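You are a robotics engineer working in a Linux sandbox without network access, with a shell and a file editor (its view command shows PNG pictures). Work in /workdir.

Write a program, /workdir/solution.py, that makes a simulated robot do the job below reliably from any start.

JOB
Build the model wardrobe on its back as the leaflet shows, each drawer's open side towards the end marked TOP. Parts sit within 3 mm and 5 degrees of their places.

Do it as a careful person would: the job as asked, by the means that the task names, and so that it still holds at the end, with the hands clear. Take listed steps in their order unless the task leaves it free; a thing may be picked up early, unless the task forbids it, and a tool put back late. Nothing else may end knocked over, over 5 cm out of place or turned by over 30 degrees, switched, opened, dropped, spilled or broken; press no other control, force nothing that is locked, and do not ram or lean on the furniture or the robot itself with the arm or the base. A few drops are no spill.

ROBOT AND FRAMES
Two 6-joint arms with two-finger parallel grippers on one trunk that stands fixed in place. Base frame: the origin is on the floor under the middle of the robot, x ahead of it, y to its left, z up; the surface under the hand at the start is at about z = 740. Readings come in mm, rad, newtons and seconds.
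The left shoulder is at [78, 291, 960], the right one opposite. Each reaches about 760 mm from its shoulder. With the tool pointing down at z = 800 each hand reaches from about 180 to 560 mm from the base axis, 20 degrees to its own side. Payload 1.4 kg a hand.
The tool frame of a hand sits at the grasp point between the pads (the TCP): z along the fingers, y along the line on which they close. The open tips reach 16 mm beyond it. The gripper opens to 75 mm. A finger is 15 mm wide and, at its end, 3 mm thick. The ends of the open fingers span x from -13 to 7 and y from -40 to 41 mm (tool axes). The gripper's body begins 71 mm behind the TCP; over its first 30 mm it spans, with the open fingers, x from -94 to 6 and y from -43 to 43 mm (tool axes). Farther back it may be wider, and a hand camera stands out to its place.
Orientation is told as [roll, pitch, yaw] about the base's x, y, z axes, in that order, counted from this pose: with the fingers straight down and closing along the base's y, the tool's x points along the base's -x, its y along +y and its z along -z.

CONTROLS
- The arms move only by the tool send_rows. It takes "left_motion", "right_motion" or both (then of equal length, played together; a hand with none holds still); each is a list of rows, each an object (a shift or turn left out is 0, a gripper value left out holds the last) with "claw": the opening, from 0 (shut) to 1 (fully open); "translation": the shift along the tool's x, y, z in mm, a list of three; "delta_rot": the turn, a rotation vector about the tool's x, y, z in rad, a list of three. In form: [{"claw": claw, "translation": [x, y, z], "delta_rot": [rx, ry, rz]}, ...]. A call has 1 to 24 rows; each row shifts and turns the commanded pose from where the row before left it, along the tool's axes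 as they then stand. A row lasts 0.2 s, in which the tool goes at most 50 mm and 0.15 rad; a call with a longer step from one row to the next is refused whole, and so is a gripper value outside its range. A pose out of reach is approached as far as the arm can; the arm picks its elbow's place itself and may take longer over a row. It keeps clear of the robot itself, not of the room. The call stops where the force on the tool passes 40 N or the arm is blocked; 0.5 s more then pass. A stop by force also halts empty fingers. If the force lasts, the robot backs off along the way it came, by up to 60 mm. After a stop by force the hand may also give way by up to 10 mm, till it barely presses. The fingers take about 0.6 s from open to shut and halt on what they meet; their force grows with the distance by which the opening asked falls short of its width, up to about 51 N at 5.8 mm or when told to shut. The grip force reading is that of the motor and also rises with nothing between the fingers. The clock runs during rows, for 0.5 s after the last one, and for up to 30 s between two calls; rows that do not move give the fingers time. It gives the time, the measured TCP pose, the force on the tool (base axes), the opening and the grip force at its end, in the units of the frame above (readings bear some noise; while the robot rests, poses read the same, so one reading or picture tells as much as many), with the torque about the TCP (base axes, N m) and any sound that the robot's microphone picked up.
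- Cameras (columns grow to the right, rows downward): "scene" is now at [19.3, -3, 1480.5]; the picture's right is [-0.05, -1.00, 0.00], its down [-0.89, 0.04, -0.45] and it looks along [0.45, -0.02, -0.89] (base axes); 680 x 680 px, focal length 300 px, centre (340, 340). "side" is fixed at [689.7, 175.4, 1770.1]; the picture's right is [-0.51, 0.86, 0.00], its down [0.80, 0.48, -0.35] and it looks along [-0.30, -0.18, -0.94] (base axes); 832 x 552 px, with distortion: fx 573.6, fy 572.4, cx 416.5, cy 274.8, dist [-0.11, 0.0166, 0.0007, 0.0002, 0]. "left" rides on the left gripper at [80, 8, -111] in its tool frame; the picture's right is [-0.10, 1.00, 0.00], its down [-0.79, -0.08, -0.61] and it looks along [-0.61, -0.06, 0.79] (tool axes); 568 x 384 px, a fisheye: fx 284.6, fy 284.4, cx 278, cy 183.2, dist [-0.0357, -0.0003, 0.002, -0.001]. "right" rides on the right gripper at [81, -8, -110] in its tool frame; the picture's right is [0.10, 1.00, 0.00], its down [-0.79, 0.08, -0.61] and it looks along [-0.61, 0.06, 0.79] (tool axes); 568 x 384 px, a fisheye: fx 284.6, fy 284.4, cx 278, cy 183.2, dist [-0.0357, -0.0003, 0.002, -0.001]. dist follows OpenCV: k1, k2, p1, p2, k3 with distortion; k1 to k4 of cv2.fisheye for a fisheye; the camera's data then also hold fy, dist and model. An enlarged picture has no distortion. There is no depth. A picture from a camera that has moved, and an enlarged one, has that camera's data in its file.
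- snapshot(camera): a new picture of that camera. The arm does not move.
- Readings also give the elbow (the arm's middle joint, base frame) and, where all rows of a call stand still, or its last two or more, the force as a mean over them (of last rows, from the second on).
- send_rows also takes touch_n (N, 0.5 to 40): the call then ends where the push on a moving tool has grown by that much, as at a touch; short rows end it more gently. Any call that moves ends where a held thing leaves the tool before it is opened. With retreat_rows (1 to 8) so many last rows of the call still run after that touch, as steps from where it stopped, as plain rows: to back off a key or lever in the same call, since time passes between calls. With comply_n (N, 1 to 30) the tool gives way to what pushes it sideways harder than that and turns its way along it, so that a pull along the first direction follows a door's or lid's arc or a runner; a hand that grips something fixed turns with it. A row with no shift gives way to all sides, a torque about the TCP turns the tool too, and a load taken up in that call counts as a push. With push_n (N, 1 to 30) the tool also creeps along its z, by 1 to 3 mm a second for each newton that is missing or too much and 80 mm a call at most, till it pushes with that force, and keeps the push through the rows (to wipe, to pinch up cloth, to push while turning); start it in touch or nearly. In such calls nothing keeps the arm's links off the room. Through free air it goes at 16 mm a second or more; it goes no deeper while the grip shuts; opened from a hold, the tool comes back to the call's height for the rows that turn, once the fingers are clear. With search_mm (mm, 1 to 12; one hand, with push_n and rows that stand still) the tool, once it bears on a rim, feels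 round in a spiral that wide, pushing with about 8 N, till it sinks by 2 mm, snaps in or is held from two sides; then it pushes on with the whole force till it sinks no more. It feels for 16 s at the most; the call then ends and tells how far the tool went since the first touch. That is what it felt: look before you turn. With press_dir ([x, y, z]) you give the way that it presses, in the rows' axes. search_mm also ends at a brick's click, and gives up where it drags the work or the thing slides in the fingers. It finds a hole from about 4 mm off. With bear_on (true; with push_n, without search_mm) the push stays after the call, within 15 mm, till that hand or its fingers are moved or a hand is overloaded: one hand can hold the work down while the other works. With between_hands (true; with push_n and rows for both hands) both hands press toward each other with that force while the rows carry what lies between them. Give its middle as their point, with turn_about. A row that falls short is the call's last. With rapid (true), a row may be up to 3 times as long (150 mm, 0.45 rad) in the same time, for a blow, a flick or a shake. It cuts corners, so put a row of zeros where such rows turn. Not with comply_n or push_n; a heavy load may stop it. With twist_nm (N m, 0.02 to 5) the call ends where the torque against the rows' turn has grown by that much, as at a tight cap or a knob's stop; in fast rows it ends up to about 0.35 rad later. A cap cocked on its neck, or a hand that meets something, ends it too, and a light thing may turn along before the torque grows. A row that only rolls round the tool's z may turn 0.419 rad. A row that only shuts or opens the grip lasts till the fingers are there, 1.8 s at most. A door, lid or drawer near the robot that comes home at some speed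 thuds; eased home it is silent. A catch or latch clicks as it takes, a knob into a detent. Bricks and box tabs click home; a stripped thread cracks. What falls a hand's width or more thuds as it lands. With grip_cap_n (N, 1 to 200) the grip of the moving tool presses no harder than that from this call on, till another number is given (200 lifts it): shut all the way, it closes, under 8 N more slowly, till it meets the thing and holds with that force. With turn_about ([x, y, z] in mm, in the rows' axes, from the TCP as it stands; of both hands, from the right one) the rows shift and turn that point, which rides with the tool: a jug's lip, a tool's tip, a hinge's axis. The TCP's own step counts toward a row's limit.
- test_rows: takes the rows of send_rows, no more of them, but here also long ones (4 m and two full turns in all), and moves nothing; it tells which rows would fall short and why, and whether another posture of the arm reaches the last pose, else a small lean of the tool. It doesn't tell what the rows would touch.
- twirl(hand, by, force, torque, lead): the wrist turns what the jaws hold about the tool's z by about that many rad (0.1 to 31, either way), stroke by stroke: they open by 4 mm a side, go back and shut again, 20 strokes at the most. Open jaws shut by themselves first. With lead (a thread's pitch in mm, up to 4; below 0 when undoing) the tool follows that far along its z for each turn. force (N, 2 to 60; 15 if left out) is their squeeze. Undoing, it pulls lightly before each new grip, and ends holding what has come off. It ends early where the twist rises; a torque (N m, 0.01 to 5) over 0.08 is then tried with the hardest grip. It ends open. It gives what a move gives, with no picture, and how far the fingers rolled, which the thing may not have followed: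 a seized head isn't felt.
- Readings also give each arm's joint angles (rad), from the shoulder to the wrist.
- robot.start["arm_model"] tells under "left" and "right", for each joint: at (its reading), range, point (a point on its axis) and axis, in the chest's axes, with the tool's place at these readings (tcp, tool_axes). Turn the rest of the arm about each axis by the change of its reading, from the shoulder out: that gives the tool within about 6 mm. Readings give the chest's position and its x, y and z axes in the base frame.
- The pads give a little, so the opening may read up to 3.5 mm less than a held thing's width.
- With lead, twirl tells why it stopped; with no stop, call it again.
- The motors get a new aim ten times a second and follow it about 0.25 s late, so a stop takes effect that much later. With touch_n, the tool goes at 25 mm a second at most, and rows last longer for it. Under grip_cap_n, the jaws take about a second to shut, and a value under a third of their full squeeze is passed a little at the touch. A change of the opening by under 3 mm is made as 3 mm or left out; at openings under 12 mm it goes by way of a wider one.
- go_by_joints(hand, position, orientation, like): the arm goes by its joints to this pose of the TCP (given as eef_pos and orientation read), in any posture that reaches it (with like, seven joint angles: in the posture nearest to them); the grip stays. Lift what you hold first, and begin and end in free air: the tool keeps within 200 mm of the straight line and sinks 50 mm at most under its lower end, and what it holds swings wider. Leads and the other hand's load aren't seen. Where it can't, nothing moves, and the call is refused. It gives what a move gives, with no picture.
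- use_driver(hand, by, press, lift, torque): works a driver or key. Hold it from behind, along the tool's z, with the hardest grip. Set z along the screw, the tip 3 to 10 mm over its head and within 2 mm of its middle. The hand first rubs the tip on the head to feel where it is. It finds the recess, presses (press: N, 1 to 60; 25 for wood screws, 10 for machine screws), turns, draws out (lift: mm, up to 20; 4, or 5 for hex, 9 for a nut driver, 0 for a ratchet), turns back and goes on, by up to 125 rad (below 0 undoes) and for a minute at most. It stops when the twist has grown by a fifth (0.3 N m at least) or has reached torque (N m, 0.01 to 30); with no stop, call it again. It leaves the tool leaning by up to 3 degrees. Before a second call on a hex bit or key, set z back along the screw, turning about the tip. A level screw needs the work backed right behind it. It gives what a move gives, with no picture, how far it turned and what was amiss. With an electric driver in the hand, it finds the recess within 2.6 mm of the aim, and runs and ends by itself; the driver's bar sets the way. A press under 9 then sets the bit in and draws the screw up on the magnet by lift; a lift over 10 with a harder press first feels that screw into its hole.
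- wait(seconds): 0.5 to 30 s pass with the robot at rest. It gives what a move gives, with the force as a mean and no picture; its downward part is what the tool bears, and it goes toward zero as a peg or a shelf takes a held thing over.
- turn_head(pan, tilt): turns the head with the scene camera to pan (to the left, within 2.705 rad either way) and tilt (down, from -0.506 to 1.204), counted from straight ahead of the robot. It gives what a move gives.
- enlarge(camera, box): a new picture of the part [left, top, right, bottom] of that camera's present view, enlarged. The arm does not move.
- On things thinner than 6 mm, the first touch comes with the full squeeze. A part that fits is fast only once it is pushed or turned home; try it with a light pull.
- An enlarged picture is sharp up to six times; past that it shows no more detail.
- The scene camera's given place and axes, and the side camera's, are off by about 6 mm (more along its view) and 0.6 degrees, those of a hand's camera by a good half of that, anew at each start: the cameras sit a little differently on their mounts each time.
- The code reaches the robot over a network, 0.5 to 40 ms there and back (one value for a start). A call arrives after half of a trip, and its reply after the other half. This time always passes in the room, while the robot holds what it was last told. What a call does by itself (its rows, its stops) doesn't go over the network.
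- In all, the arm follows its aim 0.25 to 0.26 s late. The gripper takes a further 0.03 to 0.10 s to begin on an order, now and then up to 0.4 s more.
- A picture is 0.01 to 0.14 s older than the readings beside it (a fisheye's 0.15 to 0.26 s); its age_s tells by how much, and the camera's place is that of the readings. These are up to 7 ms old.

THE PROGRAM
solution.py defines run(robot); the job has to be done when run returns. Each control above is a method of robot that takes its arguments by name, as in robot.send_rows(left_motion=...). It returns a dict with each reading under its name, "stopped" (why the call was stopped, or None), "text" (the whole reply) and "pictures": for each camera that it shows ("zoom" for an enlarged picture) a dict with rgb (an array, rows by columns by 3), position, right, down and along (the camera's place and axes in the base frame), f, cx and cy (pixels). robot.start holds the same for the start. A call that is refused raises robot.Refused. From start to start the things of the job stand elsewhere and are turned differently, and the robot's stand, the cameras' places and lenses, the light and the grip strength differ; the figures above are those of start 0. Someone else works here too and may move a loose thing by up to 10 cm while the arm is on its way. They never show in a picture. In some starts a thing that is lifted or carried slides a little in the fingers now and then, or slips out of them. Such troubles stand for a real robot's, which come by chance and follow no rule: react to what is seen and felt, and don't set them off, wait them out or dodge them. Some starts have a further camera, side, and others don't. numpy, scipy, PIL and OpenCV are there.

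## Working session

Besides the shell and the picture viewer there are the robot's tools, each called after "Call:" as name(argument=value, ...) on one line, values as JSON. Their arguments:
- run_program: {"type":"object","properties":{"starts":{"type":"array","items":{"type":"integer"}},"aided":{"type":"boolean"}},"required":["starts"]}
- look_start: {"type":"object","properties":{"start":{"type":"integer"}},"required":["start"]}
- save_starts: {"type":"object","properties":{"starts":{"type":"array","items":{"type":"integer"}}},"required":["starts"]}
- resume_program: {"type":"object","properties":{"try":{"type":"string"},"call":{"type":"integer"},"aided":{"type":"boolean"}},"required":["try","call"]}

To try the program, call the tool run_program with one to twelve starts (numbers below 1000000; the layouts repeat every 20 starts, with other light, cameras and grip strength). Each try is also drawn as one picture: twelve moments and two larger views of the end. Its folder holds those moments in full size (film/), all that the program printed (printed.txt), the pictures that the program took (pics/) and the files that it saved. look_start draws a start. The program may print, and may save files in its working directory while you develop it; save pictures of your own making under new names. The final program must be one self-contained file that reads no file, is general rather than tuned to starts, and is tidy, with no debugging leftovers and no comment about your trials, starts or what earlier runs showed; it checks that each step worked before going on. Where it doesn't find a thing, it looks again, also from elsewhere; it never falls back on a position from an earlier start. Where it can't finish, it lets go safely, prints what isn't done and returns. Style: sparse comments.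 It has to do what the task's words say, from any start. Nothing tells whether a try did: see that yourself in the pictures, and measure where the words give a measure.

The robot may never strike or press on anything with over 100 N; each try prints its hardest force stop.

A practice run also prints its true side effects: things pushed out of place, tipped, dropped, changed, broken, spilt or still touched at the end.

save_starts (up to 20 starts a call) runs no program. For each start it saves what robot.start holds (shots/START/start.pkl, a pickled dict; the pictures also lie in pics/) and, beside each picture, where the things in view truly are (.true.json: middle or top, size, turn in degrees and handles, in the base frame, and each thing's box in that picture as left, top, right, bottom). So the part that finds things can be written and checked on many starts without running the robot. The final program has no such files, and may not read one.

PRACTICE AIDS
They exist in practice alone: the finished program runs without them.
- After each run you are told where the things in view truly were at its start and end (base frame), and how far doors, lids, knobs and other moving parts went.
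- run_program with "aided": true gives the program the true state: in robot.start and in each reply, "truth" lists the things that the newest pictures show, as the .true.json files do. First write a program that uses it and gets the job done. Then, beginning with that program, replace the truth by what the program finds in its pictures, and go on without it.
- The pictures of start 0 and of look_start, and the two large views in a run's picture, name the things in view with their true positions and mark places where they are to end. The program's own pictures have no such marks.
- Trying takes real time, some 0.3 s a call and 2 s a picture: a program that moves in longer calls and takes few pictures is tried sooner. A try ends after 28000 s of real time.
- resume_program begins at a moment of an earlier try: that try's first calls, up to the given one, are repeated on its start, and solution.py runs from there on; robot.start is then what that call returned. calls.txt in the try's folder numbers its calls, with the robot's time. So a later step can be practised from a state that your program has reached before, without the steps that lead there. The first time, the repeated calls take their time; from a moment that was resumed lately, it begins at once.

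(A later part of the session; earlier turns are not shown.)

Call:
run_program(starts=[0,1,9])

```text
start 0: the program ran to its end; ended at 543 s after 261 calls; force stops 0; side effects: none; picture: runs/016_start0/film.png
truly, at the start (base frame, mm): grooved back panel middle [381.0, -9.0, 747.0], turned -90.0 degrees; hanging bay side middle [413.0, 145.0, 782.0], turned -90.0 degrees; drawer bay side middle [413.0, -225.0, 782.0], turned -90.0 degrees; model floor board middle [413.0, 185.0, 782.0], turned -90.0 degrees; model roof board middle [413.0, 225.0, 782.0], turned -90.0 degrees; model divider middle [413.0, -185.0, 782.0], turned -90.0 degrees; model clothes rail middle [415.0, 414.0, 762.0], turned -90.0 degrees; long model shelf middle [337.0, 265.0, 774.0], turned -90.0 degrees; long model shelf middle [489.0, 265.0, 774.0], turned -90.0 degrees; short model shelf middle [340.0, -265.0, 774.0], turned -90.0 degrees; short model shelf middle [486.0, -265.0, 774.0], turned -90.0 degrees; short model shelf middle [340.0, -305.0, 774.0], turned -90.0 degrees; short model shelf middle [486.0, -305.0, 774.0], turned -90.0 degrees; model drawer insert middle [367.0, -440.0, 776.0], turned 172.0 degrees; model drawer insert middle [606.0, -302.0, 776.0], turned -42.0 degrees; model drawer insert middle [533.0, -402.0, 776.0], turned 132.0 degrees
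truly, at the end (base frame, mm): grooved back panel middle [359.0, -15.0, 747.0], turned -87.0 degrees; hanging bay side middle [355.0, 62.0, 759.0], turned 82.0 degrees; drawer bay side middle [413.0, -225.0, 782.0], turned -90.0 degrees; model floor board middle [413.0, 185.0, 782.0], turned -90.0 degrees; model roof board middle [413.0, 225.0, 782.0], turned -90.0 degrees; model divider middle [413.0, -185.0, 782.0], turned -90.0 degrees; model clothes rail middle [415.0, 414.0, 762.0], turned -90.0 degrees; long model shelf middle [337.0, 265.0, 774.0], turned -90.0 degrees; long model shelf middle [489.0, 265.0, 774.0], turned -90.0 degrees; short model shelf middle [340.0, -265.0, 774.0], turned -90.0 degrees; short model shelf middle [486.0, -265.0, 774.0], turned -90.0 degrees; short model shelf middle [340.0, -305.0, 774.0], turned -90.0 degrees; short model shelf middle [486.0, -305.0, 774.0], turned -90.0 degrees; model drawer insert middle [367.0, -440.0, 776.0], turned 172.0 degrees; model drawer insert middle [606.0, -302.0, 776.0], turned -42.0 degrees; model drawer insert middle [533.0, -402.0, 776.0], turned 132.0 degrees
Setback: the left arm stopped in row 10 (left hand): the held thing left the tool; the commanded pose is now the measured one.
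Setback: no hanging side is to be seen.
Setback: no hanging side is to be seen.
Setback: no hanging side is to be seen.
Setback: no hanging side is to be seen.
Not done: hanging side, drawer side, roof, floor, divider, rail, long shelf, long shelf, short shelf, short shelf, short shelf, short shelf, drawer, drawer, drawer, door, door.

start 1: the program ran to its end; ended at 1618 s after 1381 calls; force stops 0; side effects: mw drawer1 is still touched; picture: runs/016_start1/film.png
truly, at the start (base frame, mm): grooved back panel middle [439.0, -18.0, 747.0], turned -93.0 degrees; hanging bay side middle [463.0, 145.0, 782.0], turned -90.0 degrees; drawer bay side middle [463.0, -225.0, 782.0], turned -90.0 degrees; model floor board middle [463.0, 185.0, 782.0], turned -90.0 degrees; model roof board middle [463.0, 225.0, 782.0], turned -90.0 degrees; model divider middle [463.0, -185.0, 782.0], turned -90.0 degrees; model clothes rail middle [465.0, 414.0, 762.0], turned -90.0 degrees; long model shelf middle [387.0, 265.0, 774.0], turned -90.0 degrees; long model shelf middle [539.0, 265.0, 774.0], turned -90.0 degrees; short model shelf middle [390.0, -265.0, 774.0], turned -90.0 degrees; short model shelf middle [536.0, -265.0, 774.0], turned -90.0 degrees; short model shelf middle [390.0, -305.0, 774.0], turned -90.0 degrees; short model shelf middle [536.0, -305.0, 774.0], turned -90.0 degrees; model drawer insert middle [328.0, -390.0, 776.0], turned -14.0 degrees; model drawer insert middle [297.0, -496.0, 776.0], turned -133.0 degrees; model drawer insert middle [621.0, -510.0, 776.0], turned 111.0 degrees
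truly, at the end (base frame, mm): grooved back panel middle [366.0, -25.0, 747.0], turned -89.0 degrees; hanging bay side middle [365.0, 83.0, 782.0], turned -89.0 degrees; drawer bay side middle [367.0, -133.0, 782.0], turned -89.0 degrees; model floor board middle [251.0, -26.0, 782.0], turned 1.0 degrees; model roof board middle [481.0, -23.0, 782.0], turned 1.0 degrees; model divider middle [366.0, -47.0, 782.0], turned -89.0 degrees; model clothes rail middle [408.0, 18.0, 788.0], turned -180.0 degrees; long model shelf middle [440.0, 19.0, 781.0], turned -179.0 degrees; long model shelf middle [295.0, 17.0, 781.0], turned -179.0 degrees; short model shelf middle [432.0, -89.0, 781.0], turned 1.0 degrees; short model shelf middle [341.0, -90.0, 781.0], turned 1.0 degrees; short model shelf middle [386.0, -89.0, 781.0], turned 1.0 degrees; short model shelf middle [298.0, -90.0, 781.0], turned 1.0 degrees; model drawer insert middle [363.0, -89.0, 791.0], turned 91.0 degrees; model drawer insert middle [244.0, -499.0, 805.0], turned 59.0 degrees; model drawer insert middle [621.0, -510.0, 776.0], turned 111.0 degrees
Setback: the drawer side leans.
Setback: the drawer's open side doesn't show.
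Setback: the drawer's open side doesn't show.
Setback: the drawer's open side doesn't show.
Setback: the drawer's open side doesn't show.
Setback: the drawer's open side doesn't show.
Setback: the drawer's open side doesn't show.
Setback: the drawer's open side doesn't show.
Setback: the drawer's open side doesn't show.
Setback: the drawer's open side doesn't show.
The right hand is not clear: the hand camera's picture doesn't match the bench.
Not done: drawer, drawer, door, door.

start 9: the program ran to its end; ended at 1083 s after 988 calls; force stops 0; side effects: mw long0 is still touched; picture: runs/016_start9/film.png
truly, at the start (base frame, mm): grooved back panel middle [490.0, -23.0, 747.0], turned 174.0 degrees; hanging bay side middle [463.0, 145.0, 782.0], turned -90.0 degrees; drawer bay side middle [463.0, -225.0, 782.0], turned -90.0 degrees; model floor board middle [463.0, 185.0, 782.0], turned -90.0 degrees; model roof board middle [463.0, 225.0, 782.0], turned -90.0 degrees; model divider middle [463.0, -185.0, 782.0], turned -90.0 degrees; model clothes rail middle [465.0, 414.0, 762.0], turned -90.0 degrees; long model shelf middle [387.0, 265.0, 774.0], turned -90.0 degrees; long model shelf middle [539.0, 265.0, 774.0], turned -90.0 degrees; short model shelf middle [390.0, -265.0, 774.0], turned -90.0 degrees; short model shelf middle [536.0, -265.0, 774.0], turned -90.0 degrees; short model shelf middle [390.0, -305.0, 774.0], turned -90.0 degrees; short model shelf middle [536.0, -305.0, 774.0], turned -90.0 degrees; model drawer insert middle [272.0, -358.0, 776.0], turned -99.0 degrees; model drawer insert middle [492.0, -402.0, 776.0], turned -77.0 degrees; model drawer insert middle [628.0, -310.0, 776.0], turned -109.0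 degrees
truly, at the end (base frame, mm): grooved back panel middle [430.0, -27.0, 747.0], turned 177.0 degrees; hanging bay side middle [538.0, -31.0, 782.0], turned 177.0 degrees; drawer bay side middle [322.0, -22.0, 782.0], turned 177.0 degrees; model floor board middle [435.0, 88.0, 782.0], turned -93.0 degrees; model roof board middle [424.0, -141.0, 782.0], turned -93.0 degrees; model divider middle [408.0, -26.0, 782.0], turned 177.0 degrees; model clothes rail middle [470.0, -72.0, 788.0], turned -92.0 degrees; long model shelf middle [468.0, -103.0, 831.0], turned -93.0 degrees; long model shelf middle [539.0, 265.0, 774.0], turned -90.0 degrees; short model shelf middle [390.0, -265.0, 774.0], turned -90.0 degrees; short model shelf middle [536.0, -265.0, 774.0], turned -90.0 degrees; short model shelf middle [390.0, -305.0, 774.0], turned -90.0 degrees; short model shelf middle [536.0, -305.0, 774.0], turned -90.0 degrees; model drawer insert middle [272.0, -358.0, 776.0], turned -99.0 degrees; model drawer insert middle [492.0, -402.0, 776.0], turned -77.0 degrees; model drawer insert middle [628.0, -310.0, 776.0], turned -109.0 degrees
Setback: the left arm can't reach that far.
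Setback: the left arm can't reach that far.
Setback: the left arm can't reach that far.
Setback: the left arm can't reach that far.
Setback: the left arm can't reach that far.
Setback: the left arm can't reach that far.
Setback: the left arm can't reach that far.
The left hand is not clear: the left arm can't reach that far.
Not done: long shelf, long shelf, short shelf, short shelf, short shelf, short shelf, drawer, drawer, drawer, door, door.
```

```bash
cd /workdir; cat runs/016_start0/log.txt | cut -c1-220 | head -120
```

```text
   0    0   1 CHECKPOINT [0 0]
  10   12   2 discover left rack 0.95 [422.96 204.27 743.46] 0.1
  10   15   4 discover right rack 0.96 [ 423.61 -246.1   745.29] 0.1
  10   18   6 discover back 0.99 [391.26  -9.9  743.41] 0.57
  10   23   9 discover stand 0.84 [416.91 417.43 739.96] 0.09
  10   29  13 discover door 0.87 [221.43 289.98 739.88] 90.15
  10   35  17 discover door 0.82 [424.2  348.51 739.8 ] -6.25
  10   41  21 discover drawer 0.97 [ 370.7  -441.06  740.09] 172.62
  10   41  21 facing 13.0 1.69 0
  10   46  25 discover drawer 0.91 [ 611.31 -302.15  739.72] 137.17
  10   47  26 facing 80.0 0.94 3.14
  10   54  30 discover drawer 0.87 [ 536.52 -401.29  739.94] 132.44
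  10   54  30 facing 22.0 1.09 3.14
  12   71  31 mount left [ 0.94 74.  ] [-0.36  1.54 -1.39  0.01  0.   -0.  ]
  14   73  31    obs top 0.92/712 own 0.98/857  dh [ 6.2 14.1 -1.4  2.8  3.2 -0.6]  motor [0. 0. 0. 0. 0. 0.]
  17   78  31    obs top 0.92/593 own 0.96/674  dh [-0.   2.5 -0.3  0.2  0.2  0.1]  motor [0. 0. 0. 0. 0. 0.]
  20   85  32       improve door 1269.0 1282.0 [ 0.63  0.85 -0.01 -0.   -0.01 -1.02]
  20   85  32    obs top 0.92/706 own 0.96/659  dh [-0.7 -1.4 -1.4  0.4  0.4 -0.3]  motor [0. 0. 0. 0. 0. 0.]
  20   85  32 pull [-35.1  -11.13  -0.04] 0.53
  25   93  33    obs top 0.80/289 own 0.98/307  dh [ 2.7  1.8 -2.8  0.4  0.2  0.2]  motor [0. 0. 0. 0. 0. 0.]
  32   98  33    obs top 0.83/381 own 1.00/217  dh [-0.6 -0.1 -1.  -0.   0.3 -0.3]  motor [ 0.8 -0.4 -1.   0.3 -0.2  0.4]
  35  101  33    obs top 0.83/384 own 1.00/219  dh [-0.   0.   0.1 -0.   0.  -0. ]  motor [ 0.3 -0.7 -0.1 -0.  -0.1  0.1]
  37  104  33 pulled [4.5 0.1 0.3] [-18.51 -11.85   2.05   0.02  -0.09   0.01] [-25.03  -5.04   0.35  -0.03   0.08  -0.01]
  40  107  33 pull [-22.29  -1.     0.01] 1.92
  43  111  34       improve back 352.0 564.0 [-0.21  6.14 -0.01  0.01 -0.01  0.02]
  43  111  34    obs top 0.83/335 own 0.98/302  dh [-1.2 -0.2  0.9  0.2 -0.2 -0.1]  motor [ 2.  -0.3 -1.1 -0.  -0.2  0.1]
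  48  117  34    obs top 0.84/396 own 1.00/221  dh [ 1.  -0.4 -0.7 -0.1  0.2 -0. ]  motor [-0.4 -0.   0.1  0.2  0.   0.2]
  53  120  34    obs top 0.85/401 own 1.00/217  dh [ 0.5 -0.  -0.2 -0.1 -0.   0. ]  motor [ 0.9 -0.6  0.5  0.  -0.1  0.2]
  55  123  34 pulled [ 4.5 -0.3  0.7] [-11.01  -2.46   1.2   -0.01  -0.07   0.  ] [-21.53   0.16   1.62  -0.     0.07  -0.01]
  58  126  35 pull [-16.95  -6.31   0.01] 2.35
  61  130  35    obs top 0.89/347 own 0.99/308  dh [-1.1  0.5  0.3  0.2 -0.2  0. ]  motor [ 1.7 -0.  -0.2 -0.2 -0.1  0. ]
  64  133  35    obs top 0.87/415 own 1.00/223  dh [ 0.9 -0.4 -0.3 -0.   0.2 -0.1]  motor [-0.7  0.5  0.7 -0.  -0.1  0.3]
  72  140  36    obs top 0.88/416 own 1.00/220  dh [ 0.2 -0.1 -0.  -0.1  0.   0.1]  motor [ 0.4 -0.  -0.   0.1  0.   0.1]
  74  142  36 pulled [3.3 0.2 0.7] [-6.68 -5.89  1.49  0.01 -0.06  0.01] [-19.28  -6.02   2.13  -0.02   0.05  -0.01]
  77  145  36 pull [-15.43   0.43   0.01] 2.63
  80  149  36       improve back 454.0 674.0 [-0.29  6.13  0.   -0.01  0.01 -0.01]
  80  149  36    obs top 0.90/416 own 0.99/304  dh [-0.9  0.2  0.2  0.1 -0.1 -0. ]  motor [ 1.6  2.3 -3.   0.  -0.1  0.2]
  85  154  37    obs top 0.85/421 own 1.00/221  dh [ 1.1  0.4 -1.4  0.   0.2 -0. ]  motor [ 0.2 -0.7  0.2 -0.  -0.1  0.3]
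  88  157  37    obs top 0.86/422 own 1.00/221  dh [ 0.8  0.6  0.4 -0.  -0.   0.2]  motor [ 0.5 -0.9  0.5 -0.   0.   0. ]
  90  159  37 pulled [ 4.5 -0.2 -0.1] [-7.57 -1.57  1.15 -0.01 -0.06 -0.  ] [-18.59   0.58   2.26   0.     0.06  -0.  ]
  93  163  37 CHECKPOINT [0 0]
  93  163  37 PLAN hanging side left 1.06 [-1.   0.  55.9] [ 0.  0. -1.] [0. 1. 0.]
  98  170  38       improve door 1791.0 1779.0 [-1.66 -2.6   0.   -0.01 -0.01  1.47]
  98  170  38       improve hanging side 1791.0 1780.0 [ 0.01 -0.01  0.    0.   -0.    0.  ]
  98  170  38    obs top 0.97/1027 own 0.90/903  dh [ 0.9 -1.7  1.5 -0.2 -0.2 -0.1]  motor [ 1.   0.8 -1.3 -0.1 -0.1  0.1]
  98  170  38 pick hanging side 36.04 [  0.99 249.  ] [ -0.02   1.23 -66.35   0.04   0.77   0.67]
 101  174  39       improve door 1684.0 1721.0 [-1.32 -2.3  -0.   -0.02  0.    1.21]
 101  174  39    obs top 0.96/998 own 0.90/866  dh [ 0.4  0.3  0.3 -0.1  0.2  0.1]  motor [ 1.1 -1.5  2.1  0.1 -0.4 -0.1]
 101  174  39 pick hanging side 0 [  0.98 256.  ] [ -1.51   1.17 -38.39  -0.01   0.18   0.07]
 108  179  39    obs top 0.97/969 own 0.89/921  dh [ 0.4 -0.5 -0.4 -0.1  0.1 -0. ]  motor [-0.5  0.6  0.4  0.3  0.   0.2]
 108  179  39 pick hanging side 0 [  0.96 302.  ] [ 0.11 -0.1   0.03 -0.15 -0.09 -0.18]
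 110  181  39 gripped 8.6
 114  188  40       improve door 1576.0 1545.0 [ 0.03  0.01 -0.   -0.   -0.   -0.03]
 114  189  40       improve hanging side 1576.0 1538.0 [ 0.02 -0.05 -0.02  0.03  0.01  0.02]
 114  189  40    obs top 0.90/855 own 0.91/908 held 0.99/268 dh [-0.1 -0.7 -1.6 -0.1  0.  -0. ] [-0.4 -0.3 -0.  -0.4  0.  -0.2] motor [ 1.7  0.2 -4.2  0.3  0.4  0.1]
 114  189  40 lifted [  0.99 268.  ] [-0.45  0.14  0.14  0.4  -0.21  0.22]
 115  192  40 STOPPED stopped in row 10 (left hand): the held thing left the tool; the commanded pose is now the measured one
 115  192  40 TROUBLE the left arm stopped in row 10 (left hand): the held thing left the tool; the commanded pose is now the measured one
 115  192  40 CHECKPOINT [0 1]
 126  203  41 near? hanging side [  0.54 172.  ] [ -2.67 108.12   7.76]
 126  204  42 near? hanging side [  0.35 169.  ] [-11.47 -60.33   8.01]
 126  208  46 discover hanging side None [  0.   0. 740.] 0.0
 126  211  49 discover hanging side None [  0.    0.  754.5] 0.0
 127  219  50       improve back 548.0 542.0 [ 0. -0.  0.  0.  0. -0.]
 127  219  50 built
 127  219  50 pull [-13.07  -5.31  -0.03] 2.7
 127  219  50 CHECKPOINT [0 0]
 133  224  51 near? hanging side [  0.52 159.  ] [ -2.44 107.79   7.69]
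 133  225  52 near? hanging side [  0.36 166.  ] [-11.92 -59.96   8.03]
 133  229  55 discover hanging side None [  0.   0. 740.] 0.0
 133  232  58 discover hanging side None [  0.    0.  754.5] 0.0
 136  240  59 near? hanging side [ 0.52 36.  ] [ -0.11 107.64   8.26]
 136  241  59 near? hanging side [ 0.48 10.  ] [  3.55 -60.25   8.04]
 136  242  61 discover hanging side None [  0.   0. 740.] 0.0
 136  244  63 discover hanging side None [  0.    0.  754.5] 0.0
 138  249  63 near? hanging side [ 0.69 33.  ] [ -0.1  105.44  10.06]
 138  249  63 near? hanging side [ 0.32 32.  ] [ 24.82 -59.97   7.97]
 138  251  65 discover hanging side None [  0.   0. 740.] 0.0
 138  253  67 discover hanging side None [  0.    0.  754.5] 0.0
 140  258  67 near? hanging side [0.25 8.  ] [ -0.55 106.1    9.49]
 140  258  67 near? hanging side [ 0.26 14.  ] [ 64.65 -60.17   7.87]
 140  260  69 discover hanging side None [  0.   0. 740.] 0.0
 140  262  71 discover hanging side None [  0.    0.  754.5] 0.0
 142  268  71 near? hanging side [ 0.51 45.  ] [ -0.23 107.38   8.58]
 142  268  72 near? hanging side [ 0.46 24.  ] [  2.39 -60.1    7.95]
 142  270  73 discover hanging side None [  0.   0. 740.] 0.0
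 142  271  75 discover hanging side None [  0.    0.  754.5] 0.0
 145  279  75 near? hanging side [ 0.64 16.  ] [ -0.35 108.16   8.74]
 145  279  75 near? hanging side [0.38 8.  ] [ 45.94 -60.14   8.05]
 145  281  77 discover hanging side None [  0.   0. 740.] 0.0
 145  283  79 discover hanging side None [  0.    0.  754.5] 0.0
 147  287  79 near? hanging side [ 0.36 17.  ] [  0.09 107.02   8.98]
 147  287  79 near? hanging side [ 0.3 19. ] [ 46.63 -60.58   7.93]
 147  289  81 discover hanging side None [  0.   0. 740.] 0.0
 147  290  82 discover hanging side None [  0.    0.  754.5] 0.0
 149  296  83 near? hanging side [0. 0.] [  0.   107.63   8.  ]
 149  296  83 near? hanging side [0. 0.] [  0. -60.   8.]
 149  298  85 discover hanging side None [  0.   0. 740.] 0.0
 149  300  86 discover hanging side None [  0.    0.  754.5] 0.0
 151  308  87 near? hanging side [ 0.43 43.  ] [ -2.16 107.63   7.99]
 151  308  87 near? hanging side [ 0.43 30.  ] [ 20.55 -59.06   8.12]
 151  310  89 discover hanging side None [  0.   0. 740.] 0.0
 151  311  90 discover hanging side None [  0.    0.  754.5] 0.0
 151  312  91 TROUBLE no hanging side is to be seen
 151  312  91 CHECKPOINT [0 1]
 162  326  92 near? hanging side [  0.57 163.  ] [ -2.38 107.76   7.71]
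 162  327  93 near? hanging side [  0.37 178.  ] [-11.59 -60.43   7.89]
 162  330  97 discover hanging side None [  0.   0. 740.] 0.0
 162  334 100 discover hanging side None [  0.    0.  754.5] 0.0
 163  340 101       improve back 551.0 555.0 [-0. -0.  0.  0.  0.  0.]
 163  340 101 built
 163  340 101 pull [-13.08  -5.3   -0.02] 2.7
 163  340 101 CHECKPOINT [0 0]
 169  345 102 near? hanging side [  0.53 166.  ] [ -2.61 107.62   7.69]
 169  346 103 near? hanging side [  0.38 181.  ] [-11.26 -60.48   7.92]
 169  350 107 discover hanging side None [  0.   0. 740.] 0.0
 169  354 110 discover hanging side None [  0.    0.  754.5] 0.0
 171  362 111 near? hanging side [ 0.49 34.  ] [ -0.14 107.63   8.22]
 171  362 111 near? hanging side [ 0.55 12.  ] [-12.2  -60.32   8.17]
 171  364 113 discover hanging side None [  0.   0. 740.] 0.0
```

View /workdir/runs/016_start0/film.png

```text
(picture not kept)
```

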